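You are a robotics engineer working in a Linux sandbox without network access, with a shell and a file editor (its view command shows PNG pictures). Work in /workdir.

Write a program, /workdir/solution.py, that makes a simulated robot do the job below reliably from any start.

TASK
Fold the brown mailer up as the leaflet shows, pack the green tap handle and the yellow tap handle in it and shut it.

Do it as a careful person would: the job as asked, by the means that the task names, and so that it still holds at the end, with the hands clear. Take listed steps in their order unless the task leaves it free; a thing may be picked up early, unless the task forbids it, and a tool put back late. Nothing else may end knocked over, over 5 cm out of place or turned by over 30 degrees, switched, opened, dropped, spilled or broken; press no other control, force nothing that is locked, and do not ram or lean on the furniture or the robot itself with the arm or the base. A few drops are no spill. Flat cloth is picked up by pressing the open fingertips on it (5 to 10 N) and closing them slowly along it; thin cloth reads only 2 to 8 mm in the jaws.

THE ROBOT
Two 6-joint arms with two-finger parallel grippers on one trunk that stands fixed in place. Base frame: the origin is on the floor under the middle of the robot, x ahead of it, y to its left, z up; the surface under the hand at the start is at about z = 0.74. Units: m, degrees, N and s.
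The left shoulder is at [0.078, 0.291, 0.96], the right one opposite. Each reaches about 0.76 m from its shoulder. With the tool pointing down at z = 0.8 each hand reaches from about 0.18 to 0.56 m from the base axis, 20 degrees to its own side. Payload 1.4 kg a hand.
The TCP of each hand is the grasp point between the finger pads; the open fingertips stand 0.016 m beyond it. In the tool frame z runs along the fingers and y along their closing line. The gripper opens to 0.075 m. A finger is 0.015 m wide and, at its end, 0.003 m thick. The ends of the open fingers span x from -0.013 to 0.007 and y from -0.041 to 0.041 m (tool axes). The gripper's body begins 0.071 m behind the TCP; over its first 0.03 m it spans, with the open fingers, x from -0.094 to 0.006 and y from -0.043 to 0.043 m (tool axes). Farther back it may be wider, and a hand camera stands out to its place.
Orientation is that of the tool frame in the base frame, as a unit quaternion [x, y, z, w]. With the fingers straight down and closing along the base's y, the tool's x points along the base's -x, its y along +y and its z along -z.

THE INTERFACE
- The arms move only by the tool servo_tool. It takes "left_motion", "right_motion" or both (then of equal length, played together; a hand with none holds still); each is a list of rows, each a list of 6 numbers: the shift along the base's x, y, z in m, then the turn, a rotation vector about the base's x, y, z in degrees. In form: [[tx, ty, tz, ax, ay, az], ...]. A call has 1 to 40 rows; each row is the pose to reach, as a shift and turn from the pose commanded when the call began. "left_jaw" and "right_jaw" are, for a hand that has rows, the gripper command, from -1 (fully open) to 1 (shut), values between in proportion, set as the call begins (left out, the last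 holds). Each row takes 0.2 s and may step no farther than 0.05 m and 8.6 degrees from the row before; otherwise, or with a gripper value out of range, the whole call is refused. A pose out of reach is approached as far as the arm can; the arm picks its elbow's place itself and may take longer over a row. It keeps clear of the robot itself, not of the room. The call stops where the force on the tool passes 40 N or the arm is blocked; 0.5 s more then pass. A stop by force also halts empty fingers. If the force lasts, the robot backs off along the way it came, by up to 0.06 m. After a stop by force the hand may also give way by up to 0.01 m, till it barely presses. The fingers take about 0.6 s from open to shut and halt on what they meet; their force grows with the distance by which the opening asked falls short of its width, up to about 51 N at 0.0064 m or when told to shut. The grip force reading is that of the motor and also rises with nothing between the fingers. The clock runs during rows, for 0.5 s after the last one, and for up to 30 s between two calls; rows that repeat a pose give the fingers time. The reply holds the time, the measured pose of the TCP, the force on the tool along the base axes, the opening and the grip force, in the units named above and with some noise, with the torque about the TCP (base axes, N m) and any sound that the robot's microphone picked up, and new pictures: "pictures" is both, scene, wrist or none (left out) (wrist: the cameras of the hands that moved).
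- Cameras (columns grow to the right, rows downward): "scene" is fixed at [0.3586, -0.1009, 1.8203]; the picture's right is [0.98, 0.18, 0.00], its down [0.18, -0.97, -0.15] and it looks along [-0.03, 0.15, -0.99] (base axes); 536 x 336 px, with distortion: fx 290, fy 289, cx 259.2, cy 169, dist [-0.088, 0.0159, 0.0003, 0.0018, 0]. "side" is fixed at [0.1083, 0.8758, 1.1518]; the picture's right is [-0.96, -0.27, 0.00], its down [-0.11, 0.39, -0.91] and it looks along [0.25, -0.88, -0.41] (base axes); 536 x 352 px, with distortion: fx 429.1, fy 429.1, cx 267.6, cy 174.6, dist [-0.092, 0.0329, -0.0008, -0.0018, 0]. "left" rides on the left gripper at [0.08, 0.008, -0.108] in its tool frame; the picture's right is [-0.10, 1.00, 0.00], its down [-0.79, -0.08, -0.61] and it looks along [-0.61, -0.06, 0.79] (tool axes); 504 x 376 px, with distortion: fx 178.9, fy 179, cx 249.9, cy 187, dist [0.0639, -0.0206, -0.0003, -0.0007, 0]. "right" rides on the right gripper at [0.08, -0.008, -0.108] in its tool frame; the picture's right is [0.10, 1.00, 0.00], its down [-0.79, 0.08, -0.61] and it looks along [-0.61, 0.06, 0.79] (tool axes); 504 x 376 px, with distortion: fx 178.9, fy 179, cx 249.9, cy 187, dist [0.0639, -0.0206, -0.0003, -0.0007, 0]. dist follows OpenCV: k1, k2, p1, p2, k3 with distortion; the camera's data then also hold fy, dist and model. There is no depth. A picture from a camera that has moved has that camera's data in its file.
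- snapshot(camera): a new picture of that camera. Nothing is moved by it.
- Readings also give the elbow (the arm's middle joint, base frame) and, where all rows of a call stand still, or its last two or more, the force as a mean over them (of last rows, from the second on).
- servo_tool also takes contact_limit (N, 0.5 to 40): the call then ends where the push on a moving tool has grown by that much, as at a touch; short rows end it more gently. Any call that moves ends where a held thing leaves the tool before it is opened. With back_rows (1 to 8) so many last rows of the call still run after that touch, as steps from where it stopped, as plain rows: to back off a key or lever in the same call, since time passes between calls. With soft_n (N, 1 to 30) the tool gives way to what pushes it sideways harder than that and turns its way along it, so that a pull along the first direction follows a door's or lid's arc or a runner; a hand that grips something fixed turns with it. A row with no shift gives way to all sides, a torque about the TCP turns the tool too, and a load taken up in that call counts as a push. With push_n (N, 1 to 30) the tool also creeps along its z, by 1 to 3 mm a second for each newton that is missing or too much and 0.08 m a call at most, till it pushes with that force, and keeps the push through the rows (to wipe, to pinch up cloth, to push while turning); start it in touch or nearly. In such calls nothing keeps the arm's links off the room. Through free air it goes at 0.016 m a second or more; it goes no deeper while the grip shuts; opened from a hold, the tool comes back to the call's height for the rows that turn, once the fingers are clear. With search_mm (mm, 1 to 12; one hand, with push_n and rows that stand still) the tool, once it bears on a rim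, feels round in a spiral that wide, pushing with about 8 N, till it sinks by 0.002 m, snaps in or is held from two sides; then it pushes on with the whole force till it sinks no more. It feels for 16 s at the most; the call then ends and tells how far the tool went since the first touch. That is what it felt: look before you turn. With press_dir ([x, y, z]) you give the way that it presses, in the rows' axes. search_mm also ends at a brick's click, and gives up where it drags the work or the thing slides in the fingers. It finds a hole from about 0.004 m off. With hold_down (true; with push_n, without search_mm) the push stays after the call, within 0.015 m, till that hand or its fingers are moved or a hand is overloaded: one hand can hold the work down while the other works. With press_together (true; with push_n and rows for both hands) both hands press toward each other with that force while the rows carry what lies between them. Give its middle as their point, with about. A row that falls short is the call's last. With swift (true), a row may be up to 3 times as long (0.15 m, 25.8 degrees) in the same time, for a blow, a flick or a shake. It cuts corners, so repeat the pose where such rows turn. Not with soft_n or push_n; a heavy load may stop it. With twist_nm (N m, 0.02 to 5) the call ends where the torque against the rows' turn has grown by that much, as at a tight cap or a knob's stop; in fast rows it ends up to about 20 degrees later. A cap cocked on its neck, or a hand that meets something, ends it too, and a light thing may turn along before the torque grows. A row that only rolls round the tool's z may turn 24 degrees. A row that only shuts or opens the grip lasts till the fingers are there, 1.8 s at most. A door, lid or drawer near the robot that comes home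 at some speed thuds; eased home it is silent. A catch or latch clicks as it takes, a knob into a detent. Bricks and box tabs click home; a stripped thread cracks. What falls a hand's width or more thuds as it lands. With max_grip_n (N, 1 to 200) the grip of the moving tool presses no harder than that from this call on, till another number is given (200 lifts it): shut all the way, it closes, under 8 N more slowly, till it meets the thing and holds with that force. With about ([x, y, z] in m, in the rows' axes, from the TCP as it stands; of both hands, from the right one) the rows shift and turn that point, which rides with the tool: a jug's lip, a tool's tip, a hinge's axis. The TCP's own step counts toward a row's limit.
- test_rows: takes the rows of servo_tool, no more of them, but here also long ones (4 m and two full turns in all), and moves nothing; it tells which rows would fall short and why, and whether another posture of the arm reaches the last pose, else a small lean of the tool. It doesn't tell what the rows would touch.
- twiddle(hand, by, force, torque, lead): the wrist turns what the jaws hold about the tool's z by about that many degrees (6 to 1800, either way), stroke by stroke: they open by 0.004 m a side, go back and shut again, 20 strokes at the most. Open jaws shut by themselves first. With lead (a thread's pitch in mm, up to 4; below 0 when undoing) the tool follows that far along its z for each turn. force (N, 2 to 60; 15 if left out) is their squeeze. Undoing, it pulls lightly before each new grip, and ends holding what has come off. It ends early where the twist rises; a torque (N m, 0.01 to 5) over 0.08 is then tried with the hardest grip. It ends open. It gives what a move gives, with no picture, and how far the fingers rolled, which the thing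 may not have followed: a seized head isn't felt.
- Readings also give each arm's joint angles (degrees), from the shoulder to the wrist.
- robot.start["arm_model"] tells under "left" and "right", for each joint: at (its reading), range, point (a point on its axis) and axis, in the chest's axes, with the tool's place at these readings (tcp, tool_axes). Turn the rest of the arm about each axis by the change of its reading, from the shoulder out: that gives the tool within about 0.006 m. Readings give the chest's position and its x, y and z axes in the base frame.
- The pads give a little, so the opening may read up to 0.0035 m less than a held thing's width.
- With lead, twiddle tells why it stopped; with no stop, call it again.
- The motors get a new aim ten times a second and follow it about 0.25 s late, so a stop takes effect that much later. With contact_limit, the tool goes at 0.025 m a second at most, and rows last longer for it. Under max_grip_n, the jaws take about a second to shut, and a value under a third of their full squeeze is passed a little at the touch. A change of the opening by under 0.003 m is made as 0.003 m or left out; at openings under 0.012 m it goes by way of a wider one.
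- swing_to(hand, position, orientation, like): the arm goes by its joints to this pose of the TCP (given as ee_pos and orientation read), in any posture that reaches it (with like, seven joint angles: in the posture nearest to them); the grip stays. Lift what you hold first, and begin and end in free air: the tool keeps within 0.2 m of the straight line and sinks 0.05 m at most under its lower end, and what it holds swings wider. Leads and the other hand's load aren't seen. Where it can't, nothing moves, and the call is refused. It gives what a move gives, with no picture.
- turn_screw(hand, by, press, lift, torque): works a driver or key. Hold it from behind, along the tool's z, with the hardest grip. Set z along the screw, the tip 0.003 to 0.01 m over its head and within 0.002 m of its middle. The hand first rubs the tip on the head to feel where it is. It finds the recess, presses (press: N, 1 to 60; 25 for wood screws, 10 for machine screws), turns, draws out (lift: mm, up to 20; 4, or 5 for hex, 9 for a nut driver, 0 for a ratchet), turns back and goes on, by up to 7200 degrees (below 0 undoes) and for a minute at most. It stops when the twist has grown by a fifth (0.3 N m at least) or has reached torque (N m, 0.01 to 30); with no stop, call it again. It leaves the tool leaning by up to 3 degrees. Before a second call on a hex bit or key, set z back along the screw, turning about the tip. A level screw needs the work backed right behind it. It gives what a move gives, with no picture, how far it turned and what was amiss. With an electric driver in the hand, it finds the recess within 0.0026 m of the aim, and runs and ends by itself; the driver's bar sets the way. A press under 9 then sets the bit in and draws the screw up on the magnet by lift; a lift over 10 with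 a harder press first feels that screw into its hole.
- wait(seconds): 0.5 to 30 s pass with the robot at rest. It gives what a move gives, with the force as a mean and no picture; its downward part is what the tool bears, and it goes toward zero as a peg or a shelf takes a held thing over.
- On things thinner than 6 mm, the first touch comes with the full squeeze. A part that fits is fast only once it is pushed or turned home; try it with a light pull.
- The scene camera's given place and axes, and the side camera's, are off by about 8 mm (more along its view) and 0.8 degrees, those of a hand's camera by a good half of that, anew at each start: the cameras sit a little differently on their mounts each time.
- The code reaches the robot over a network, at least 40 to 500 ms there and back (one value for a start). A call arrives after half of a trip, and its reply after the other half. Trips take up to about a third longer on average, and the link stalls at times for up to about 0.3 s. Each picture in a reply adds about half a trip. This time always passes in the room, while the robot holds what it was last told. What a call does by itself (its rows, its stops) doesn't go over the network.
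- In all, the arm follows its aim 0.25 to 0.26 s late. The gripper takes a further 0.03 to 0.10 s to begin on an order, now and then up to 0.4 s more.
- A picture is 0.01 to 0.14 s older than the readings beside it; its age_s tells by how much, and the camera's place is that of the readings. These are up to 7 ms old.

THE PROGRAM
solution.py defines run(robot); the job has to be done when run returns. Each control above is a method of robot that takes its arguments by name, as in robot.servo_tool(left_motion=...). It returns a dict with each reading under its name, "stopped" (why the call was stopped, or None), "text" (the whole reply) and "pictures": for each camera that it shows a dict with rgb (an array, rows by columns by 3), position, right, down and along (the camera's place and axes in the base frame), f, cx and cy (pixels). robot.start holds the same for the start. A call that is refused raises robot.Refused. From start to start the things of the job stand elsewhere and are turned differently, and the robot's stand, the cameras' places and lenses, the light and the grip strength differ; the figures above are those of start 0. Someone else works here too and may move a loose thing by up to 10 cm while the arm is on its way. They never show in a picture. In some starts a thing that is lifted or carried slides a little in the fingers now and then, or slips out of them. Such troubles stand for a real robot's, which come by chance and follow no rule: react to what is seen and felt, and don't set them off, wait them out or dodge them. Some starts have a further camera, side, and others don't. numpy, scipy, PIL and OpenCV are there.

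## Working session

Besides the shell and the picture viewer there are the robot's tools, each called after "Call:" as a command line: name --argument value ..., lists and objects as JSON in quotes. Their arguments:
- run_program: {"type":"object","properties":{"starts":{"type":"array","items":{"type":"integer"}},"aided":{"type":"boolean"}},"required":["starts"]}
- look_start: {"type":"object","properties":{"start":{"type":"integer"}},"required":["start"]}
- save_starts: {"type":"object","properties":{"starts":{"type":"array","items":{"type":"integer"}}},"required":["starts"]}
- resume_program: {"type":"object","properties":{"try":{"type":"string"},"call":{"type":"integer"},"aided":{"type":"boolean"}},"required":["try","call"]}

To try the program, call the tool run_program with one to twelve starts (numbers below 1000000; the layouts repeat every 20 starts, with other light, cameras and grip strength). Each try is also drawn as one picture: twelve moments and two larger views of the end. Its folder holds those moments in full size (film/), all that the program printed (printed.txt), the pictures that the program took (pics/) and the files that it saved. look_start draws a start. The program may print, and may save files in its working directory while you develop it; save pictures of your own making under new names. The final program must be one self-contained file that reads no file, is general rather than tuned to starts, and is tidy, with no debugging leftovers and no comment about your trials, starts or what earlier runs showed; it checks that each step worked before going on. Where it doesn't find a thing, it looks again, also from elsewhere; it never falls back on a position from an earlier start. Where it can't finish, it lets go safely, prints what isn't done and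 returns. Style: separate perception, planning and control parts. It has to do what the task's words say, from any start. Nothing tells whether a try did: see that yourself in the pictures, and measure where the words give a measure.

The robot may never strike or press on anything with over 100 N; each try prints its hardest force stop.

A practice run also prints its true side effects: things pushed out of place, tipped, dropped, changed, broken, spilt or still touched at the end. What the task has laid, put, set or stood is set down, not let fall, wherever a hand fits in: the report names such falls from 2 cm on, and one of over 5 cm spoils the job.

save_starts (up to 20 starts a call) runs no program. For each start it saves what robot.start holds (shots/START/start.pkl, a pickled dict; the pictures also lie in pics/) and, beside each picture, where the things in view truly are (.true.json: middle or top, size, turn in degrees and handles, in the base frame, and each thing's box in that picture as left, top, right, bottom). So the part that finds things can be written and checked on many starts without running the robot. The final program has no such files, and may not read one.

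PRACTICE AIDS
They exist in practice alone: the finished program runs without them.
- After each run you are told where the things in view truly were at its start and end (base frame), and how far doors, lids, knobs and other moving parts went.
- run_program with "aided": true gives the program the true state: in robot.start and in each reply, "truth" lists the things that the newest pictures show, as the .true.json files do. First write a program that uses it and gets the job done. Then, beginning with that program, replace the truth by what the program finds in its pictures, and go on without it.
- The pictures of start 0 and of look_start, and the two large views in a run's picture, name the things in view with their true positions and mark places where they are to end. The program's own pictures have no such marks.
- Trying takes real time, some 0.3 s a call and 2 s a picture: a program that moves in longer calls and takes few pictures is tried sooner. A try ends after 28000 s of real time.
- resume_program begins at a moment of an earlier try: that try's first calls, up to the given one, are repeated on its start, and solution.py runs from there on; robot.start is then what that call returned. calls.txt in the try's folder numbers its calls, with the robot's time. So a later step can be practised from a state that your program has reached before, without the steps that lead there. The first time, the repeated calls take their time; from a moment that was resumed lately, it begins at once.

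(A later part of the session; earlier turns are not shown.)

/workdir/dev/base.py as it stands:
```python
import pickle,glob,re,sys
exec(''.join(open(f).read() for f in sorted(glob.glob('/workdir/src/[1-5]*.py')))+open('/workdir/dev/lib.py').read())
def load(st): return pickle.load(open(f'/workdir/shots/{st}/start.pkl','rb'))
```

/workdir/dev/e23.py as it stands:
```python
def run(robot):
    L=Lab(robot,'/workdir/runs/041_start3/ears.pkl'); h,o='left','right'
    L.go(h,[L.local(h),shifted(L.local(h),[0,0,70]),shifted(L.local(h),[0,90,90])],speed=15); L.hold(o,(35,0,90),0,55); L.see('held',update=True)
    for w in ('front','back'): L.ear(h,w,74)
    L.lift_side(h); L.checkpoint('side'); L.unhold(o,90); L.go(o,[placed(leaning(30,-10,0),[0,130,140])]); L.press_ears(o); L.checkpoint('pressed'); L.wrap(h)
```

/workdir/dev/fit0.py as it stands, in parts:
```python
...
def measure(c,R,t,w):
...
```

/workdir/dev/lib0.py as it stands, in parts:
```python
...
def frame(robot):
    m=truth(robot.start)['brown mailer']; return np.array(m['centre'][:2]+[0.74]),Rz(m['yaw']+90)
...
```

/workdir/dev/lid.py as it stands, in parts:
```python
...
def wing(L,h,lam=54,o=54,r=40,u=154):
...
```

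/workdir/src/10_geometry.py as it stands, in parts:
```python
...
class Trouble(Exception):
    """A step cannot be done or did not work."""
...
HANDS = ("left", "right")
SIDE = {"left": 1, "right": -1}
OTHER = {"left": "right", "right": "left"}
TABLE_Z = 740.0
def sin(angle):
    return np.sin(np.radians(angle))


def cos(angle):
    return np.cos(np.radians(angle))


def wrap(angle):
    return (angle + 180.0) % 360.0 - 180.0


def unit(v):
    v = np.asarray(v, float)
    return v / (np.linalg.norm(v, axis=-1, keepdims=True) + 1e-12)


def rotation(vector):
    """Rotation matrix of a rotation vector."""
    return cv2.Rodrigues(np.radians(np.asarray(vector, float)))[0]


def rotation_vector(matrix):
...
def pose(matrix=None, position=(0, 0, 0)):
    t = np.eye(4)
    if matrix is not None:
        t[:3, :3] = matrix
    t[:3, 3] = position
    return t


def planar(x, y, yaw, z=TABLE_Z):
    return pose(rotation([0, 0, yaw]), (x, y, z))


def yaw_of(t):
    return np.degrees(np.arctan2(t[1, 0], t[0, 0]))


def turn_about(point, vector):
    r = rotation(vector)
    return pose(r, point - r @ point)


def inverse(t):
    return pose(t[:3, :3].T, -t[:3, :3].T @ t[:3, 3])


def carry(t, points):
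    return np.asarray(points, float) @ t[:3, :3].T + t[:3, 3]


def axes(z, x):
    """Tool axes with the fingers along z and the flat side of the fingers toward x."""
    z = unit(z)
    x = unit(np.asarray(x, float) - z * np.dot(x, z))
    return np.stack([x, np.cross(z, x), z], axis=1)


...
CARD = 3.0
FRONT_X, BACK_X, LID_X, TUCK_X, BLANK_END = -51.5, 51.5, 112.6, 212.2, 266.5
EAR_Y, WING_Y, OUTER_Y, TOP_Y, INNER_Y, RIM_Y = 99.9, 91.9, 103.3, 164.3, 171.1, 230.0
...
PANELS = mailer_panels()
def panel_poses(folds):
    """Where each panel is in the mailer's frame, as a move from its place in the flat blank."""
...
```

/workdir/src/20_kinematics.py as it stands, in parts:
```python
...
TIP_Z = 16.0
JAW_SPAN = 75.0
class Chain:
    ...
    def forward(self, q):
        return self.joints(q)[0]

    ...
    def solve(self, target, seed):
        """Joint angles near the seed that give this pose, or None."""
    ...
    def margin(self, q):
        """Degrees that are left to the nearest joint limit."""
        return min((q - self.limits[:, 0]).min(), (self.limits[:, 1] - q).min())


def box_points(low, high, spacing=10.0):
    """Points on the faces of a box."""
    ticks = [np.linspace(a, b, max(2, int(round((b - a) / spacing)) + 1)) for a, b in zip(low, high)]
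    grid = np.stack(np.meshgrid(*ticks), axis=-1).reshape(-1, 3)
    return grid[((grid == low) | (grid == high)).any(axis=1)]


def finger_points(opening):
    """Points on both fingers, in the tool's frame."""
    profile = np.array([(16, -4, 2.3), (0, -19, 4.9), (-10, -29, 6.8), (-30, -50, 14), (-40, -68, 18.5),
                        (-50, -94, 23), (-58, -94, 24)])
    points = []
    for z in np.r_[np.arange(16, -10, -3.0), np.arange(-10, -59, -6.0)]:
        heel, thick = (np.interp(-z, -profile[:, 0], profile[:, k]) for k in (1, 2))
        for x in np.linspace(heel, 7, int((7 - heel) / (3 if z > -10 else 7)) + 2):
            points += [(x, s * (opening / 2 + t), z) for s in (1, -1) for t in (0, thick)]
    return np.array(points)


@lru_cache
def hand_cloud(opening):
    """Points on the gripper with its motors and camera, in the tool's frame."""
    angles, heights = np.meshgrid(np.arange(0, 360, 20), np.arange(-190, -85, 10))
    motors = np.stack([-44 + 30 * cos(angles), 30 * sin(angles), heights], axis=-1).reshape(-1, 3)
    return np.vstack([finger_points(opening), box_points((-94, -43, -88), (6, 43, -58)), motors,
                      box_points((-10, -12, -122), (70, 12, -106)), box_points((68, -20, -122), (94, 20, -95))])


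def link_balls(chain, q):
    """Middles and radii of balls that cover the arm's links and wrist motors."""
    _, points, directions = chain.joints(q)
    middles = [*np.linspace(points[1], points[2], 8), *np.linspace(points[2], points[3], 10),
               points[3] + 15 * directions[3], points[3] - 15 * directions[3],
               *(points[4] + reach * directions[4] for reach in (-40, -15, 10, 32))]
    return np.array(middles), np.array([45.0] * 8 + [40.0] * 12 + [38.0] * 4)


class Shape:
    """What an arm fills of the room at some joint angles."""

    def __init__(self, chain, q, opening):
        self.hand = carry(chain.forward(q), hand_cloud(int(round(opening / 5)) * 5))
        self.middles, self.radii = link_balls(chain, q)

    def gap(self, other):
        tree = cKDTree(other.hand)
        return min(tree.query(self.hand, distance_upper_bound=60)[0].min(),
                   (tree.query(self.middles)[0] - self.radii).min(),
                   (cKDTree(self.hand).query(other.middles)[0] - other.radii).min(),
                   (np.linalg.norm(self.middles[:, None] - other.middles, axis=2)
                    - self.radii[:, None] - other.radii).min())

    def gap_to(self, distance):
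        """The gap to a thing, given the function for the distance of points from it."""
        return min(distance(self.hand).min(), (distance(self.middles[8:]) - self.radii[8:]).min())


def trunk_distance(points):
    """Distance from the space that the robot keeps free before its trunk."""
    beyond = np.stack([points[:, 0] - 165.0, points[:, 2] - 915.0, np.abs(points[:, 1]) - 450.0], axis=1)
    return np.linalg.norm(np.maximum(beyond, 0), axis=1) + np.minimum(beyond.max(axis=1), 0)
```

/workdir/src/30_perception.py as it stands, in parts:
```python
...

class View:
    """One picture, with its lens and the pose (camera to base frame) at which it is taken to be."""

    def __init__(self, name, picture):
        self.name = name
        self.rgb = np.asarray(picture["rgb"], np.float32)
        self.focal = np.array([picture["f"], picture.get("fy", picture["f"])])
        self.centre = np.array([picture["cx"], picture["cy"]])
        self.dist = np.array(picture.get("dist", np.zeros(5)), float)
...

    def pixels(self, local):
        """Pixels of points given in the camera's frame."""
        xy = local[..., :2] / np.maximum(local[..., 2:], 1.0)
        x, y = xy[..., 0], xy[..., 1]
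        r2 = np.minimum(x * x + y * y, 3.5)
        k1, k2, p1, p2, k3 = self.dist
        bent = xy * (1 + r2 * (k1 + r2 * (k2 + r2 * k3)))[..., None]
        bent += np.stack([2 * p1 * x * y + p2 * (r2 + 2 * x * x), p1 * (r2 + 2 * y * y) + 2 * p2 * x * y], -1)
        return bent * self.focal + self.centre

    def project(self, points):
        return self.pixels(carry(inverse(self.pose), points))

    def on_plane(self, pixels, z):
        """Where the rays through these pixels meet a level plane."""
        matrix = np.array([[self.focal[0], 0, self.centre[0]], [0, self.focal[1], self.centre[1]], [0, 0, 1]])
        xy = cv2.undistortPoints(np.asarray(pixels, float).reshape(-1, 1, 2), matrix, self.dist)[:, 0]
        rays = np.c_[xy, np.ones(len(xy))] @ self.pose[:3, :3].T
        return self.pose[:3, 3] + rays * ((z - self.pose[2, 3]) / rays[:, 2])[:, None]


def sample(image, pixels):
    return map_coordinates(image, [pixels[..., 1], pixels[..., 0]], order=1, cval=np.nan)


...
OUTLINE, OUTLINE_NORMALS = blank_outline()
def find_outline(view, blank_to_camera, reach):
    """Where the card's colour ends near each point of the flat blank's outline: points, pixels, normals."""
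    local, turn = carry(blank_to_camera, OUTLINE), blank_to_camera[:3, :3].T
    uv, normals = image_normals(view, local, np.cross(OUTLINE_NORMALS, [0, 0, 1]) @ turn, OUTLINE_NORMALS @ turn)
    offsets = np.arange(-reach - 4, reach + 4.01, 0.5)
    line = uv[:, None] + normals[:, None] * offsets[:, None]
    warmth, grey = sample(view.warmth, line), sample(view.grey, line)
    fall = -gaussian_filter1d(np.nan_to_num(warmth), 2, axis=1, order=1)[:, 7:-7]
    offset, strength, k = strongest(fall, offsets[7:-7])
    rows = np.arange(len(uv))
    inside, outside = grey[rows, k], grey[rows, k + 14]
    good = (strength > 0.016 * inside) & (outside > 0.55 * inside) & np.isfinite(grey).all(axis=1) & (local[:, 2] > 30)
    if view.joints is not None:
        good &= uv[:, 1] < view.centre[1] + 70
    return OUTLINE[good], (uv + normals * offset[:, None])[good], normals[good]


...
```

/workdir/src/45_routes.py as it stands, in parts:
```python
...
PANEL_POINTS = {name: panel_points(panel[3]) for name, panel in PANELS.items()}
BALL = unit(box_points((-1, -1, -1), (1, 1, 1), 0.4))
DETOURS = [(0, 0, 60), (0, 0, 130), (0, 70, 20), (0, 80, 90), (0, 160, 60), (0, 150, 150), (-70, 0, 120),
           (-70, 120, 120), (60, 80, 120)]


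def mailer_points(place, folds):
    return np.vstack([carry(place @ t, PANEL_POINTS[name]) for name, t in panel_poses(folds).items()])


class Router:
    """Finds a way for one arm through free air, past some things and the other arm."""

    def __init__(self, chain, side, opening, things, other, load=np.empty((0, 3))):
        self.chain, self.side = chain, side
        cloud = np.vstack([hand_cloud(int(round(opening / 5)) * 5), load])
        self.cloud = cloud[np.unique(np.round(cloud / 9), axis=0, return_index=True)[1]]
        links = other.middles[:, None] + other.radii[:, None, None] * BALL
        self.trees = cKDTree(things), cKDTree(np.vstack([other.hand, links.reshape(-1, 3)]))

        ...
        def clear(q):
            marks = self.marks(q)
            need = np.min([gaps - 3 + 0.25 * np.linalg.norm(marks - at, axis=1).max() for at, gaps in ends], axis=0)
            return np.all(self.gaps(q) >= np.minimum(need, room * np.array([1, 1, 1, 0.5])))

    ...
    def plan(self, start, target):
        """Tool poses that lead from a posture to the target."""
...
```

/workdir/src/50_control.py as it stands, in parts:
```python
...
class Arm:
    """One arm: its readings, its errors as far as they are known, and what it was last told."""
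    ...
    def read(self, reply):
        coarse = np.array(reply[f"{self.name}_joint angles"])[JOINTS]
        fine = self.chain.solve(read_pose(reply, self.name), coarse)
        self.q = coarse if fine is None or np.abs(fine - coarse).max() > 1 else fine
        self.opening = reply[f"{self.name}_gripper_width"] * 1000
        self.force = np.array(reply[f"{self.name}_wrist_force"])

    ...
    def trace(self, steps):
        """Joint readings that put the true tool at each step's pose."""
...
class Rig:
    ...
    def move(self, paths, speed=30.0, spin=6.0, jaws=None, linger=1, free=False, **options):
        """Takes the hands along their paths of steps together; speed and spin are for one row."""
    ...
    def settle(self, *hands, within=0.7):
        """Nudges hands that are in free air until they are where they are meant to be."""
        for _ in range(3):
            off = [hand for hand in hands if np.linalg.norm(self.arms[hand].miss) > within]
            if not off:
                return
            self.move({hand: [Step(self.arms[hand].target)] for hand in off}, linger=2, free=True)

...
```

View /workdir/v/s.png

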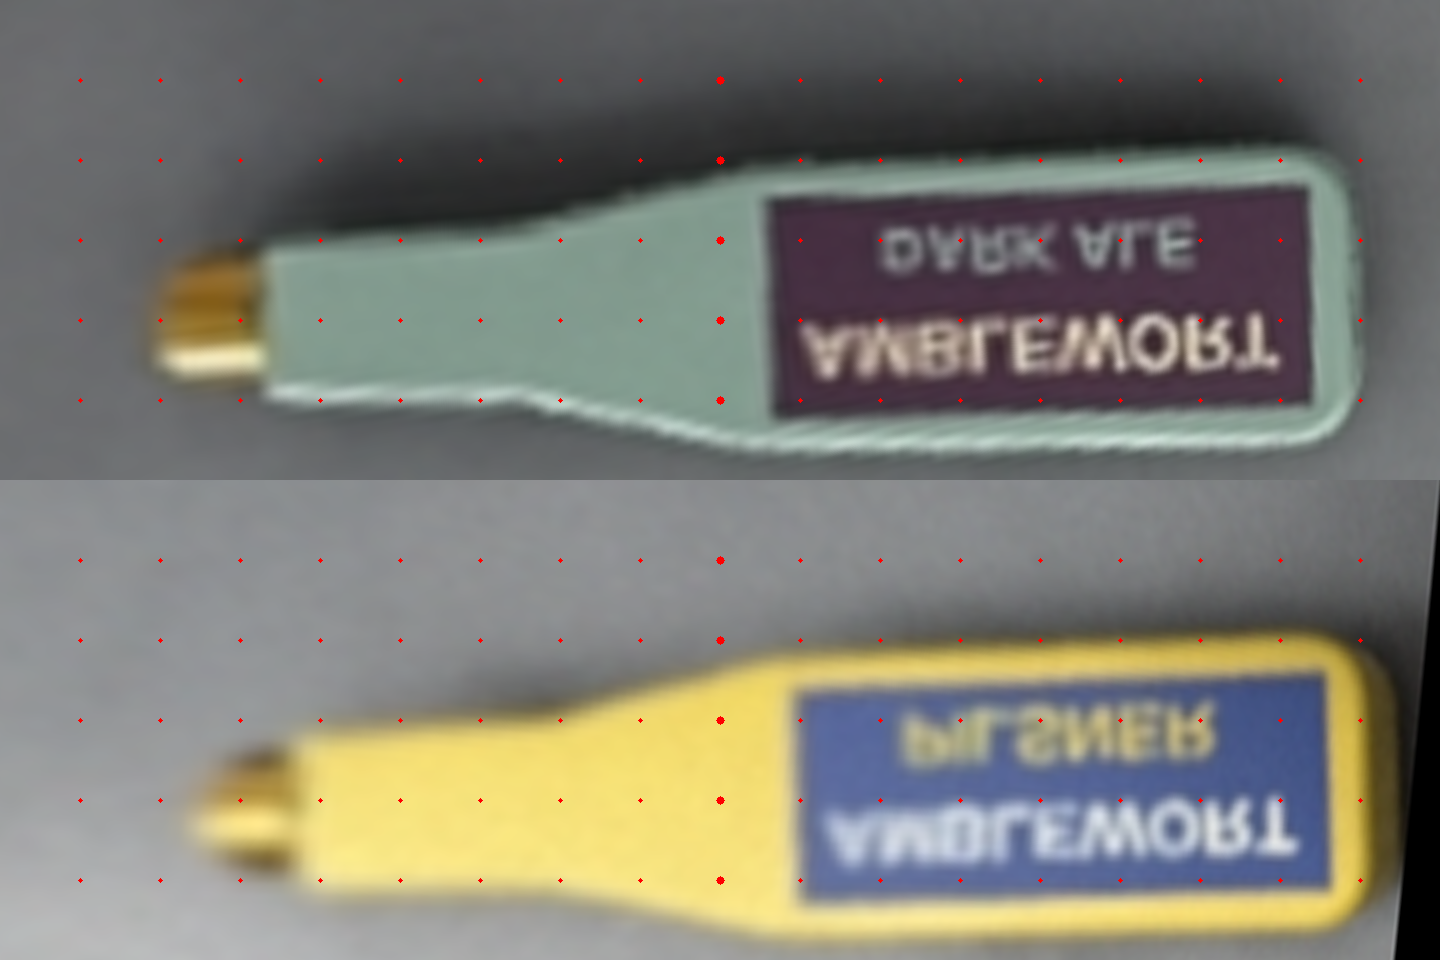

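```bash
cd /workdir; cp -r src dev/src_old; cat >> src/10_geometry.py <<'E'
def fill(corners, spacing):
    """Points all over a polygon, and along its sides."""
    corners = np.array([c[:2] for c in corners], np.float32)
    grid = np.stack(np.meshgrid(*map(np.arange, corners.min(axis=0), corners.max(axis=0), [spacing] * 2)), axis=-1)
    points = [p for p in grid.reshape(-1, 2) if cv2.pointPolygonTest(corners, tuple(map(float, p)), False) > 0]
    for a, b in zip(corners, np.roll(corners, -1, axis=0)):
        points += list(np.linspace(a, b, int(np.linalg.norm(b - a) / spacing) + 1, endpoint=False))
    return np.array(points)


def at_height(points, z):
    return np.c_[points, np.full(len(points), z)]


def lattice(xs, ys):
    return np.stack(np.meshgrid(xs, ys), axis=-1).reshape(-1, 2)


PANEL_POINTS = {name: at_height(fill(panel[3], 5.0), CARD / 2) for name, panel in PANELS.items()}


def mailer_points(folds):
    return np.vstack([carry(t, PANEL_POINTS[name]) for name, t in panel_poses(folds).items()])


# ======================================================================================
# A tap handle. Its frame: origin on the table under its middle, x toward the paddle's end.
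# The leaflet. Its frame: origin at the middle of its foot, x the way that it leans.
# ======================================================================================

HANDLES = {"green": "left", "yellow": "right"}
HANDLE_TOP, HANDLE_WIDTH = 18.0, 35.0
HANDLE_PROFILE = np.array([(-75, 8), (-61, 8), (-60, 9.5), (-29, 9.8), (-1, 17), (68, 19), (75, 14)])
HANDLE_OUTLINE = np.vstack([HANDLE_PROFILE, HANDLE_PROFILE[::-1] * [1, -1]])
HANDLE_POINTS = np.vstack([at_height(fill(HANDLE_OUTLINE, 8.0), z) for z in (0, HANDLE_TOP)])
LEAFLET_WIDTH, LEAFLET_LENGTH, LEAFLET_LEAN = 420.0, 297.0, 25.0


def on_leaflet(points):
    """Points given by their way up the leaflet and across it."""
    return np.c_[points[:, 0] * sin(LEAFLET_LEAN), points[:, 1], points[:, 0] * cos(LEAFLET_LEAN)]


LEAFLET_POINTS = on_leaflet(lattice(np.linspace(0, LEAFLET_LENGTH, 31), np.linspace(-0.5, 0.5, 43) * LEAFLET_WIDTH))


E
python3 - <<'E'
import re
p='/workdir/src/20_kinematics.py';s=open(p).read()
a=s.index('def finger_points');b=s.index('def link_balls')
s=s[:a]+'''def finger_points(opening):
    """Points on the finger on the tool's +y side, in the tool's frame."""
    profile = np.array([(16, -4, 2.3), (0, -19, 4.9), (-10, -29, 6.8), (-30, -50, 14), (-40, -68, 18.5),
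                        (-50, -94, 23), (-58, -94, 24)])
    points = []
    for z in np.r_[np.arange(16, -10, -3.0), np.arange(-10, -59, -6.0)]:
        heel, thick = (np.interp(-z, -profile[:, 0], profile[:, k]) for k in (1, 2))
        for x in np.linspace(heel, 7, int((7 - heel) / (3 if z > -10 else 7)) + 2):
            points += [(x, opening / 2 + t, z) for t in (0, thick)]
    return np.array(points)


@lru_cache
def hand_parts(opening):
    """Points on each of the gripper's parts, in the tool's frame: fingers, body, motors, camera."""
    angles, heights = lattice(np.arange(0, 360, 20), np.arange(-190, -85, 10)).T
    finger = finger_points(opening)
    return [finger, finger * [1, -1, 1], box_points((-94, -43, -88), (6, 43, -58)),
            np.c_[-44 + 30 * cos(angles), 30 * sin(angles), heights],
            box_points((-10, -12, -122), (70, 12, -106)), box_points((68, -20, -122), (94, 20, -95))]


def hand_cloud(opening):
    return np.vstack(hand_parts(round(opening)))


'''+s[b:]
a=s.index('class Shape');b=s.index('def trunk_distance')
s=s[:a]+'''BALL = unit(box_points((-1, -1, -1), (1, 1, 1), 0.4))


def arm_parts(chain, q, opening):
    """Points on each of an arm's parts, in the base frame."""
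    middles, radii = link_balls(chain, q)
    balls = middles[:, None] + radii[:, None, None] * BALL
    return ([carry(chain.forward(q), part) for part in hand_parts(round(opening))]
            + [link.reshape(-1, 3) for link in np.split(balls, [8, 20])])


'''+s[b:]
open(p,'w').write(s)
p='/workdir/src/45_routes.py';s=open(p).read()
s='''DETOURS = [(0, 0, 60), (0, 0, 130), (0, 70, 20), (0, 80, 90), (0, 160, 60), (0, 150, 150), (-70, 0, 120),
           (-70, 120, 120), (60, 80, 120)]


'''+s[s.index('class Router'):]
s=s.replace('hand_cloud(int(round(opening / 5)) * 5)','hand_cloud(opening)').replace('''        links = other.middles[:, None] + other.radii[:, None, None] * BALL
        self.trees = cKDTree(things), cKDTree(np.vstack([other.hand, links.reshape(-1, 3)]))''','''        self.trees = cKDTree(things), cKDTree(other)''')
open(p,'w').write(s)
p='/workdir/src/30_perception.py';s=open(p).read()
a=s.index('class View');b=s.index('    def pixels')
s=s[:a]+'''def ramp(values, low, high):
    return np.clip((values - low) / (high - low), 0, 1)


def balanced(rgb):
    """The picture without its colour cast: what is nearly grey in it is made grey."""
    rgb = np.asarray(rgb, np.float32) + 2
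    grey = rgb.mean(axis=2, keepdims=True)
    tint = (rgb / grey)[((grey > 45) & (grey < 235))[..., 0]]
    cast = np.ones(3)
    for spread in (0.15, 0.08, 0.05):
        near = np.abs(tint - cast).max(axis=1) < spread
        cast = np.median(tint[near], axis=0) if near.sum() > 500 else cast
    return rgb / cast.astype(np.float32)


class View:
    """One picture, with its lens and the pose (camera to base frame) at which it is taken to be."""

    def __init__(self, name, picture):
        self.name = name
        self.rgb = balanced(picture["rgb"])
        self.focal = np.array([picture["f"], picture.get("fy", picture["f"])])
        self.centre = np.array([picture["cx"], picture["cy"]])
        self.dist = np.array(picture.get("dist", np.zeros(5)), float)
        self.given = pose(axes(picture["along"], picture["right"]), np.array(picture["position"]) * 1000)
        self.pose = self.given
        self.grey = self.rgb.mean(axis=2)
        self.red_over_blue = self.rgb[..., 0] - self.rgb[..., 2]
        red, green, blue = np.moveaxis(cv2.GaussianBlur(self.rgb, (0, 0), 0.7), 2, 0)
        self.warmth = (red - blue) / (red + blue + 10)
        self.greenness = (2 * green - red - blue) / (2 * green + red + blue + 20)
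        self.clear = np.ones(self.grey.shape, np.uint8)
        self.joints = None
        self.opening = None

'''+s[b:]
a=s.index('    def on_plane');b=s.index('def sample')
s=s[:a]+'''    def read(self, image, points):
        """An image's values where these points show; 0 for those that don't."""
        local = carry(inverse(self.pose), points)
        pixels = self.pixels(local).astype(np.float32).reshape(len(points), -1, 2)
        values = cv2.remap((image * self.clear).astype(np.float32), pixels, None, cv2.INTER_LINEAR)
        return values.reshape(local.shape[:-1]) * (local[..., 2] > 30)

    def hide(self, parts, margin=3):
        """Leaves out of account what these convex parts cover."""
        for part in parts:
            local = carry(inverse(self.pose), part)
            local = local[local[:, 2] > 30]
            if len(local) > 2:
                hull = cv2.convexHull(np.int32(np.round(self.pixels(local))))
                cv2.fillConvexPoly(self.clear, hull, 0)
                cv2.polylines(self.clear, [hull], True, 0, 2 * margin)

    @property
    def card(self):
        """1 where the picture has the card's colour, -1 where it has not."""
        return 2 * ramp(self.warmth, 0.1, 0.24) - 1


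'''+s[b:]
s=s.replace('warmth, grey = sample(view.warmth, line)','warmth, grey = sample(view.red_over_blue, line)')
open(p,'w').write(s)
open('/workdir/src/32_finding.py','w').write('''def spread_out(places, points):
    """A thing's points for many places (x, y, yaw) of it on the table."""
    c, s = cos(places[:, 2:]), sin(places[:, 2:])
    x, y, z = points.T
    return np.stack(np.broadcast_arrays(places[:, :1] + c * x - s * y, places[:, 1:2] + s * x + c * y, TABLE_Z + z), -1)


def match(patterns, guess, spans, steps):
    """The place (x, y, yaw) on the table at which a thing's patterns score best, and that score.

    A pattern is a view, an image of it, points of the thing and their weights.
    """
    def score(places):
        return sum(view.read(image, spread_out(places, points)) @ weights for view, image, points, weights in patterns)

    best, spans, steps = (np.array(a, float) for a in (guess, spans, steps))
    while True:
        ticks = [np.arange(-n, n + 1) * step for n, step in zip(np.round(spans / steps), steps)]
        grid = best + np.stack(np.meshgrid(*ticks), axis=-1).reshape(-1, 3)
        scores = np.concatenate([score(part) for part in np.array_split(grid, len(grid) // 500 + 1)])
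        best = grid[scores.argmax()]
        if steps[0] < 0.8:
            return best, scores.max()
        spans, steps = 1.5 * steps, steps / 2


def contrast(inside, outside):
    """Points and weights that score 1 where an image is 1 at the first points and -1 at the others."""
    return np.vstack([inside, outside]), np.r_[np.full(len(inside), 0.5 / len(inside)),
                                               np.full(len(outside), -0.5 / len(outside))]


def find_blank(view, guess, spans):
    """The flat blank's place, roughly, and how well it fits there."""
    points = contrast((OUTLINE - 10 * OUTLINE_NORMALS)[::3], (OUTLINE + 10 * OUTLINE_NORMALS)[::3])
    place, score = match([(view, view.card, *points)], guess, spans, (16, 16, 6))
    return planar(*place), score


def find_leaflet(view):
    """The leaflet's place, from its pale brown against the table's grey, and how well it fits there."""
    def rim(inset):
        half, up = LEAFLET_WIDTH / 2 - inset, np.linspace(inset, LEAFLET_LENGTH - 60, 12)
        return on_leaflet(np.vstack([lattice([inset], np.linspace(-half, half, 24)), lattice(up, [-half, half])]))

    brown = 2 * ramp(view.warmth, 0.025, 0.07) - 1
    points = contrast(np.vstack([rim(5), rim(15), rim(60)]), np.vstack([rim(-5), rim(-15)]))
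    place, score = match([(view, brown, *points)], (680, 0, 0), (210, 320, 20), (14, 20, 5))
    return planar(*place), score


def handle_colours(view, colour):
    """1 where the picture has the colour of a handle's body, -1 where it has that of its label."""
    if colour == "green":
        return ((ramp(view.greenness, 0.015, 0.05) - ramp(-view.greenness, 0.02, 0.07))
                * (1 - ramp(np.abs(view.warmth), 0.12, 0.2)))
    return ramp(view.greenness, 0.03, 0.07) * ramp(view.warmth, 0.15, 0.25) - ramp(-view.warmth, 0.04, 0.14)


def handle_pattern():
    points = lattice(np.arange(-59.5, 74, 3.0), np.arange(-16.5, 17, 3.0))
    points = at_height(points[np.abs(points[:, 1]) < np.interp(points[:, 0], *HANDLE_PROFILE.T)], HANDLE_TOP)
    label = (np.abs(points[:, 0] - 35) < 34) & (np.abs(points[:, 1]) < 14)
    return contrast(points[~label], points[label])


HANDLE_PATTERN = handle_pattern()
TABLE_GRID = at_height(lattice(np.arange(150, 800, 6.0), np.arange(-720, 640, 6.0)), TABLE_Z + HANDLE_TOP)


def find_handle(view, colour, near=None, within=160.0):
    """A handle's place, anywhere or near a point, and how well it fits there."""
    image = handle_colours(view, colour)
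    grid = TABLE_GRID if near is None else TABLE_GRID[np.linalg.norm(TABLE_GRID - near, axis=1) < within]
    labels = grid[view.read(image, grid) < -0.4]
    crowd = cKDTree(labels).query_ball_point(labels, 22, return_length=True)
    found = [((0, 0, 0), 0.0)]
    while len(labels) and len(found) < 6:
        middle = labels[crowd.argmax()]
        points, weights = HANDLE_PATTERN
        place, score = match([(view, image, points - [35, 0, 0], weights)], (*middle[:2], 0), (18, 18, 180), (6, 6, 10))
        found.append((place, score))
        others = np.linalg.norm(labels - middle, axis=1) > 45
        labels, crowd = labels[others], crowd[others]
    place, score = max(found, key=lambda item: item[1])
    return planar(*place) @ pose(None, (-35, 0, 0)), score


''')
E
sed -i 's/^DOWN=np.diag.*$//' dev/lib.py
cd dev; cat > p1.py <<'E'
from base import *
import json
out=[]
for st in range(20):
    S=load(st);T={}
    for f in glob.glob(f'/workdir/shots/{st}/pics/*.true.json'):
        for x in json.load(open(f))['things']: T[x['name']]=x
    v=View('scene',S['pictures']['scene']);t0=time.time()
    for h in HANDS:
        A=Arm(h,S);v.hide(arm_parts(A.chain,A.q,75))
    B,sb=find_blank(v,(400,0,0),(260,300,180));t1=time.time()
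    m=T['brown mailer'];s=f"{st} blank {sb:.2f} {np.round(B[:2,3]-np.array(m['centre'][:2])*1000)} {wrap(yaw_of(B)-m['yaw']-90):.1f}"
    im=np.uint8(np.clip(v.rgb[...,::-1],0,255)*(0.6+0.4*v.clear[...,None])).copy()
    def draw(P,c):
        for p in v.project(P): cv2.circle(im,(int(round(p[0])),int(round(p[1]))),0,c)
    draw(carry(B,OUTLINE),(255,255,0))
    for c in HANDLES:
        H,sh=find_handle(v,c);m=T[c+' tap handle'];draw(carry(H,HANDLE_POINTS[::3]),(0,0,255))
        s+=f" | {c} {sh:.2f} {np.round(H[:2,3]-np.array(m['centre'][:2])*1000)} {wrap(yaw_of(H)-m['yaw']):.0f}"
    t2=time.time();v.hide([carry(B,PANEL_POINTS[n]) for n in PANELS],2)
    F,sf=find_leaflet(v);draw(carry(F,LEAFLET_POINTS[::3]),(0,255,0))
    print(s,f"| leaf {sf:.2f} {np.round(F[:2,3])} {yaw_of(F):.0f}  t {t1-t0:.1f} {t2-t1:.1f} {time.time()-t2:.1f}")
    out.append(cv2.resize(im,(402,252),interpolation=cv2.INTER_AREA))
cv2.imwrite('../v/s.png',np.vstack([np.hstack(out[i:i+4]) for i in range(0,20,4)]))
E
python3 p1.py
```

```text
0 blank 0.45 [-4.  2.] -0.3 | green 0.00 [-430. -402.] -145 | yellow 0.58 [-7.  2.] 0 | leaf 0.68 [589. 124.] -0  t 1.9 0.1 0.2
1 blank 0.56 [12. 12.] -0.7 | green 0.07 [-60. 190.] 164 | yellow 0.49 [9. 6.] -1 | leaf 0.34 [657.  98.] -18  t 1.5 0.6 0.2
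2 blank 0.64 [6. 5.] -0.1 | green 0.55 [6. 1.] 2 | yellow 0.37 [2. 5.] -0 | leaf 0.89 [601. -26.] -1  t 1.6 0.2 0.2
3 blank 0.57 [-10.  10.] -0.6 | green 0.40 [-10.   7.] -0 | yellow 0.58 [-12.  11.] 0 | leaf 0.81 [698.  29.] 6  t 1.6 0.2 0.2
4 blank 0.76 [-2. 10.] 0.1 | green 0.55 [-4.  8.] 0 | yellow 0.50 [-6. 13.] 1 | leaf 0.84 [614.   1.] -2  t 1.6 0.2 0.2
5 blank 0.58 [ 4. -4.] 0.8 | green 0.53 [-3. -2.] 1 | yellow 0.58 [ 6. -3.] 3 | leaf 0.71 [611. -50.] 2  t 1.6 0.2 0.2
6 blank 0.67 [ 12. -30.] 0.2 | green 0.60 [ 10. -24.] 0 | yellow 0.55 [ 14. -36.] 0 | leaf 0.75 [ 623. -227.] -1  t 1.7 0.2 0.2
7 blank 0.53 [-3. -2.] -0.3 | green 0.53 [ 1. -4.] -0 | yellow 0.38 [-6.  4.] -3 | leaf 0.69 [596.  74.] -2  t 2.0 0.2 0.2
8 blank 0.51 [36.  2.] 0.4 | green 0.00 [-467. -333.] 152 | yellow 0.61 [32. -1.] 1 | leaf 0.69 [657.  63.] -5  t 2.0 0.1 0.2
9 blank 0.48 [  4. -10.] 0.2 | green 0.52 [ 4. -9.] -1 | yellow 0.53 [ 0. -9.] -4 | leaf 0.75 [ 737. -125.] 0  t 1.8 0.2 0.2
10 blank 0.49 [ 18. -10.] 0.1 | green 0.42 [14. -8.] 1 | yellow 0.53 [21. -8.] 2 | leaf 0.71 [799. -64.] 2  t 1.8 0.2 0.1
11 blank 0.32 [  6. -18.] -1.3 | green 0.00 [-527. -270.] 9 | yellow 0.24 [ -2. -14.] 1 | leaf 0.60 [ 625. -165.] -1  t 1.7 0.1 0.2
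12 blank 0.80 [-10.   4.] -0.6 | green 0.60 [-8.  0.] 0 | yellow 0.66 [-15.   2.] -1 | leaf 0.79 [603. -81.] 1  t 1.6 0.2 0.2
13 blank 0.73 [14. 19.] 1.0 | green 0.52 [17. 24.] 2 | yellow 0.57 [14. 13.] 0 | leaf 0.93 [625. -19.] 4  t 1.6 0.2 0.2
14 blank 0.66 [-10.  -4.] 0.1 | green 0.43 [ -6. -10.] -4 | yellow 0.55 [-11.  -1.] 2 | leaf 0.67 [703.  82.] 3  t 1.6 0.2 0.1
15 blank 0.42 [-0. 12.] -0.4 | green 0.00 [-284. -390.] -35 | yellow 0.57 [-2. 16.] -1 | leaf 0.88 [596.  32.] -2  t 1.6 0.1 0.2
16 blank 0.46 [ 22. -11.] -0.9 | green 0.54 [ 25. -19.] -2 | yellow 0.36 [ 14. -10.] 0 | leaf 0.61 [ 631. -176.] -7  t 1.6 0.2 0.2
17 blank 0.31 [-18. -14.] 0.8 | green 0.00 [-517. -299.] 139 | yellow 0.45 [-16.  -4.] 0 | leaf 0.44 [589.  29.] -7  t 1.5 0.1 0.1
18 blank 0.67 [10. -4.] -0.4 | green 0.60 [ 9. -8.] 0 | yellow 0.55 [ 6. -4.] -0 | leaf 0.77 [616. 135.] 8  t 1.6 0.2 0.1
19 blank 0.66 [2. 7.] -0.2 | green 0.00 [-515. -138.] -78 | yellow 0.58 [-4.  2.] -2 | leaf 0.91 [ 607. -160.] 7  t 1.8 0.1 0.2
```

View /workdir/v/s.png

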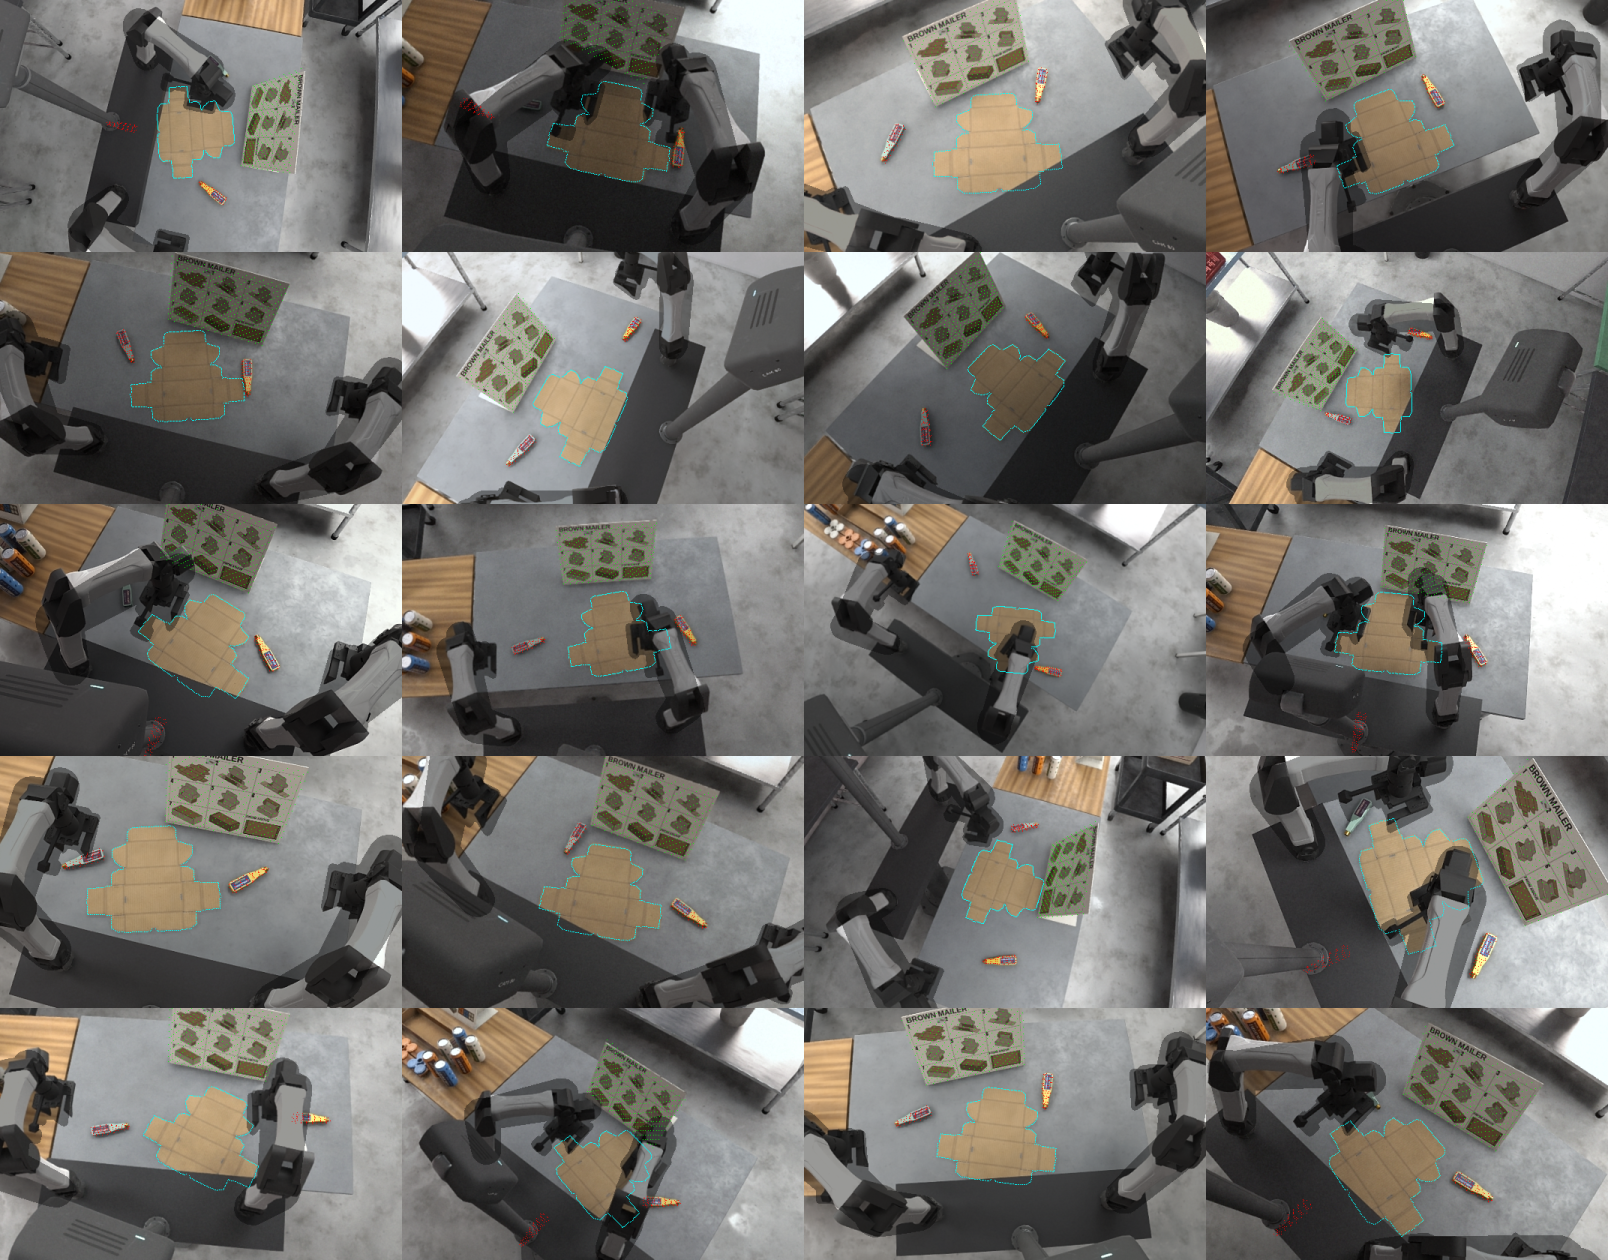

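```bash
cd /workdir; cat > src/40_planning.py <<'E'
# ======================================================================================
# Planning
# ======================================================================================

TIP = np.array([0.0, 0.0, TIP_Z])
UP = np.array([0.0, 0.0, 1.0])
DOWN = np.diag([-1.0, 1.0, -1.0])


class Step:
    """A pose of the tool, and the force with which the fingertips are to push there."""

    def __init__(self, tool, push=(0, 0, 0)):
        self.pose = tool
        self.push = np.asarray(push, float)


def as_step(step):
    return step if isinstance(step, Step) else Step(step)


def placed(matrix, position, across=0.0, along=1.5):
    """The pose of a tool with these axes that has a point level with its fingertips at a position."""
    return pose(matrix, np.asarray(position, float) - matrix @ [along, across, TIP_Z])


def shifted(t, shift):
    return pose(None, shift) @ t


def drawn_back(t, distance):
    return t @ pose(None, (0, 0, -distance))


def row_count(a, b, speed, spin, point=TIP):
    shift = np.linalg.norm(carry(b, point) - carry(a, point))
    turn = np.linalg.norm(rotation_vector(b[:3, :3] @ a[:3, :3].T))
    return max(1, int(np.ceil(max(shift / speed, turn / spin) - 1e-6)))


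def subdivide(start, path, speed, spin):
    """The path in steps of one row, with the fingertips on straight lines."""
    steps = []
    for end in map(as_step, path):
        count = max(row_count(start.pose, end.pose, speed, spin),
                    int(np.ceil(np.linalg.norm(end.push - start.push) / 3 - 1e-6)))
        a, b = carry(start.pose, TIP), carry(end.pose, TIP)
        turn = rotation_vector(end.pose[:3, :3] @ start.pose[:3, :3].T)
        for share in np.arange(1, count + 1) / count:
            steps.append(Step(placed(rotation(turn * share) @ start.pose[:3, :3], a + (b - a) * share, along=0),
                              start.push + (end.push - start.push) * share))
        start = end
    return steps


def between(keys, spacing):
    """Rows of numbers, filled in evenly so that the first column changes by no more than the spacing."""
    keys = np.array(keys, float)
    rows = [keys[0]]
    for a, b in zip(keys, keys[1:]):
        rows += list(np.linspace(a, b, int(np.ceil(abs(b[0] - a[0]) / spacing + 1e-6)) + 1)[1:])
    return rows


E
cat > src/47_moves.py <<'E'
# Moves at the mailer are planned in its frame for the left hand, and mirrored for the right one.
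MIRROR = {"left": np.eye(4), "right": np.diag([1.0, -1.0, 1.0, 1.0])}
BOX = {"back": 89.0, "front": 89.0, **{f"{hand} {name}": angle for hand in HANDS for name, angle in (
    ("outer", 90.0), ("top", 86.0), ("inner", 94.0), ("front ear", 90.0), ("back ear", 90.0))}}


def leaning(out, back=0.0, spin=0.0):
    """Axes of a tool that points down, is spun (90 puts its camera outboard) and leans outward and to the lid."""
    return rotation([-out, back, 0]) @ rotation([0, 0, -spin]) @ DOWN


def touching(lean, point, direction=-UP, force=0.0, clear=0.0):
    """The step at which shut fingers push on a surface at this point, or stand clear of it."""
    matrix, direction = leaning(*lean), unit(direction)
    lead = np.abs(direction @ matrix[:, :2]) @ [5.5, 2.3] + clear
    return Step(placed(matrix, point - direction * lead), direction * force)


def pushing(panel, folds, spot, lean, force=0.0, clear=0.0):
    """The step at which shut fingers push on a panel's outer face, at a spot of the flat blank."""
    t = panel_poses(folds)[panel]
    return touching(lean, carry(t, [*spot, 0]), t[:3, 2], force, clear)


ASIDE = placed(DOWN, (280, 520, 220))
LOOKOUT = placed(leaning(25), (30, 170, 175))
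# Looks at the flat blank: the lean, then the place of the fingertips.
CALIBRATION_LOOKS = [placed(leaning(*look[:3]), look[3:]) for look in (
    (25, 0, 0, 30, 170, 175), (0, -25, -20, 60, 130, 110), (5, -10, 0, 30, 190, 75), (45, -10, 0, 50, 170, 75),
    (35, 20, 30, 70, 90, 90), (0, -5, 50, 40, 30, 100), (30, -30, 85, 0, 60, 85), (10, 0, 100, 60, 90, 120),
    (40, 0, 90, 20, 40, 100), (35, 0, -50, 40, 100, 120))]

# Ways to hold the mailer down: the lean, the spot, the force and the opening.
HOLDS = {"lid": ((40, 0, 90), (160, 15), 20, JAW_SPAN), "front wall": ((35, 0, 90), (-84, 10), 18, 0),
         "floor's front": ((30, -20, 90), (-32, -10), 18, 0), "floor's back": ((25, -5, 90), (24, 20), 18, 0),
         "floor's side": ((35, 0, 90), (0, 55), 18, 0)}


def slide_path(place, goal, hand):
    """Steps in the base frame with which open fingertips on the floor panel slide the mailer toward a goal."""
    turn = np.clip(wrap(yaw_of(goal) - yaw_of(place)), -50, 50)
    shift = (goal - place)[:3, 3]
    grip = MIRROR[hand] @ touching((20, 0, 90), np.array([-4, 0, CARD])).pose @ MIRROR[hand]
    push = 2.7 * shift / max(np.linalg.norm(shift), 8.0) - 8 * UP
    return [Step(planar(*(place[:2, 3] + share * shift[:2]), (share - 0.5) * turn if abs(turn) > 8
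                        else yaw_of(place) + share * turn) @ grip, push) for share in (0, 1)]


class Flap:
    """A flat flap that a fingertip flicks up by its edge, so that the fingers can then scoop it up."""

    def __init__(self, edge, flick_x, flick_lean, scoop_x, scoop_lean, scoop_opening, scoop_height, scoop_depth):
        self.edge, self.flick_x, self.flick_lean = edge, flick_x, flick_lean
        self.scoop_x, self.scoop_lean, self.opening = scoop_x, scoop_lean, scoop_opening
        self.height, self.depth = scoop_height, scoop_depth

    def nail(self, beyond, z, push=(0, 0, 0)):
        """The open hand with its outboard fingertip so far beyond the edge."""
        return Step(placed(leaning(*self.flick_lean), (self.flick_x, self.edge + beyond, z), JAW_SPAN / 2, 5), push)

    def shovel(self, beyond, z):
        """The leaning hand with its lower fingertip so far beyond the edge."""
        return placed(leaning(*self.scoop_lean), (self.scoop_x, self.edge + beyond, z), self.opening / 2)


class Wing(Flap):
    def __init__(self):
        super().__init__(144.0, 169, (7, -18), 169, (50, 0), 30, 3, 10)
        self.grasp = placed(leaning(50), (self.scoop_x, WING_Y + 28 * cos(40), CARD / 2 + 28 * sin(40)))

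    def flick(self, z):
        length = self.edge - WING_Y
        arc = [self.nail((length - 3) * cos(a) - length, z + length * sin(a), (0, 0.12 * a - 12, 0))
               for a in range(4, 41, 4)]
        return [self.nail(-4, z, (0, -2, -2)), self.nail(-3, z, (0, -12, -3))], arc


class SideFlap(Flap):
    """The outer wall, its top and the inner wall of one side."""

    def __init__(self):
        super().__init__(RIM_Y, -26, (7, -8), -8, (50, -12), 36, 5, 18)
        self.grasp = self.held(4, 38)

    def flick(self, z):
        arc = [self.nail(59 * cos(a) - 61, z + 59 * sin(a), (0, -force * cos(0.7 * a), -force * sin(0.7 * a)))
               for a, force in between([(3, 8), (15, 8), (60, 5), (88, 5)], 4)]
        return [self.nail(-4, z, (0, -2, -2)), self.nail(-3, z, (0, -6, -3))], arc

    def held(self, outer, top):
        """The fingers pinch the inner wall."""
        t = panel_poses({"left outer": outer, "left top": top})["left inner"]
        return placed(leaning(min(90 - outer - top, 50), -12), carry(t, (self.scoop_x, INNER_Y + 34, CARD / 2)))

    def raising(self):
        return ([self.held(*key) for key in between([(8, 37), (50, 30), (92, 8)], 6)]
                + [self.held(*key) for key in between([(86, 10), (50, 25)], 6)])

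    def behind(self, outer, force=0.0, clear=0.0):
        """Shut fingers push on the outer wall."""
        return pushing("left outer", {"left outer": outer}, (self.scoop_x, OUTER_Y + 52), (56, -12, 0), force, clear)

    def rolling(self):
        """Openings and steps with which the inboard finger rolls the inner wall over, while the other one
        keeps the outer wall up."""
        for rolled, outer, reach, lean, opening, force in (
                (28, 90, 8, 56, 26, 1), (36, 90, 25, 54, 44, 1.5), (50, 91, 42, 50, 60, 2), (58, 92, 43, 42, 60, 2.5),
                (72, 91, 42, 32, 57, 2.5), (90, 90, 42, 18, 54, 2.5), (103, 90, 42, 10, 51, 3),
                (116, 90, 42, 5, 48, 3), (128, 90, 42, 2, 43, 3), (140, 90, 42, 0, 38, 3)):
            top = min(0.77 * rolled, 90)
            t = panel_poses({"left outer": outer, "left top": top, "left inner": rolled - top})["left inner"]
            yield opening, Step(placed(leaning(lean, -12), carry(t, (self.scoop_x, INNER_Y + reach, -1.2)),
                                       -opening / 2 - 1.15), t[:3, 2] * force)
        for opening, z in ((28, 24), (19, 22)):
            yield opening, Step(self.astride(opening, z))

    def astride(self, opening, z):
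        return placed(leaning(0, -12), (self.scoop_x, 105 - opening / 2, z))


WING, SIDE_FLAP = Wing(), SideFlap()


def swinging(grasp, crease, angles, force=0.0):
    """Steps with which a hand that holds the wing swings all beyond the front or the back crease up."""
    return [Step(turn_about(np.array([crease, 0, CARD / 2]), (0, -a, 0)) @ grasp,
                 np.array([-sin(a), 0, cos(a)]) * force * min(a / 15, 1)) for a in angles]


def wall_steps(wall, keys, spacing=5):
    """Steps that push on a wall. A key: angle, way up the wall, y, lean (three numbers), force, clearance."""
    x, way = (BACK_X, 1) if wall == "back" else (FRONT_X, -1)
    return [pushing(wall, {wall: k[0]}, (x + way * k[1], k[2]), k[3:6], *k[6:]) for k in between(keys, spacing)]


def back_wall_moves(angle):
    """Under the raised lid, up with it, down along its back to the wall, over with that, and back."""
    under = (angle, 178, 72, 66, -10, 10, 0, 10)
    return (wall_steps("back", [(angle, 178, 175, 62, -10, 10, 0, 10), under]),
            wall_steps("back", [under, (40, 178, 72, 66, -10, 10, 0.3, 8), (70, 178, 72, 62, 0, 12, 1.4, 4),
                                (110, 178, 74, 42, 22, 32, 1.4, 0)]),
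            wall_steps("back", [(110, r, 89 - r / 12, 40, 26, 33, 250 / r, 0) for r in (150, 120, 95, 75, 57)]),
            wall_steps("back", [(110, 57, 84, 40, 26, 33, 4.5, 0), (120, 57, 84, 37, 26, 35, 7, 0),
                                (156, 56, 84, 30, 30, 35, 10, 0)], 4),
            wall_steps("back", [(146, 54, 84, 34, 30, 35, 5, 0), (125, 52, 84, 56, 24, 30, 2, 0),
                                (100, 52, 84, 72, 12, 20, 0, 0)], 4))


def front_wall_moves(angle):
    """To behind the front wall, up and over with it, and back."""
    keys = [(angle, 52, 62, 22, -34, 80, 0, 12), (60, 50, 62, 18, -38, 82, 3.5, 3), (90, 50, 62, 22, -34, 82, 5, 0),
            (156, 50, 76, 35, -20, 88, 5.5, 0)]
    return (wall_steps("front", [(angle, 70, 62, 22, -34, 80, 0, 14)])[0],
            wall_steps("front", keys[:1] + [key for key in keys[1:] if key[0] > angle + 10]),
            wall_steps("front", [(156, 50, 76, 35, -20, 88, 2, 0), (110, 50, 72, 28, -28, 85, 1, 0),
                                 (68, 50, 66, 22, -34, 82, 0, 0)]))


# Keys for folding an ear in: its angle, the lean (three numbers), the force.
EAR_KEYS = {"back": [(-25, 42, 5, 85, 0), (0, 42, 5, 85, 0.5), (45, 45, -5, 75, 1.6), (90, 45, -18, 70, 1.7),
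                     (125, 35, -30, 80, 1.7), (170, 28, -28, 95, 2)],
            "front": [(-25, 35, -25, 85, 0), (0, 35, -25, 85, 0.5), (45, 42, -15, 100, 1.6), (90, 42, 0, 100, 1.7),
                      (125, 38, 15, 88, 1.7), (170, 30, 22, 82, 2)]}


def ear_moves(wall, angle):
    """Round with the ear of a wall that stands at this angle, and back."""
    ear, keys = f"left {wall} ear", EAR_KEYS[wall]
    spot = (BACK_X + 22 if wall == "back" else FRONT_X - 22, EAR_Y + 30)
    return ([pushing(ear, {wall: angle, ear: k[0]}, spot, k[1:4], k[4]) for k in between(keys, 8)],
            [pushing(ear, {wall: angle, ear: k[0]}, spot, k[1:4])
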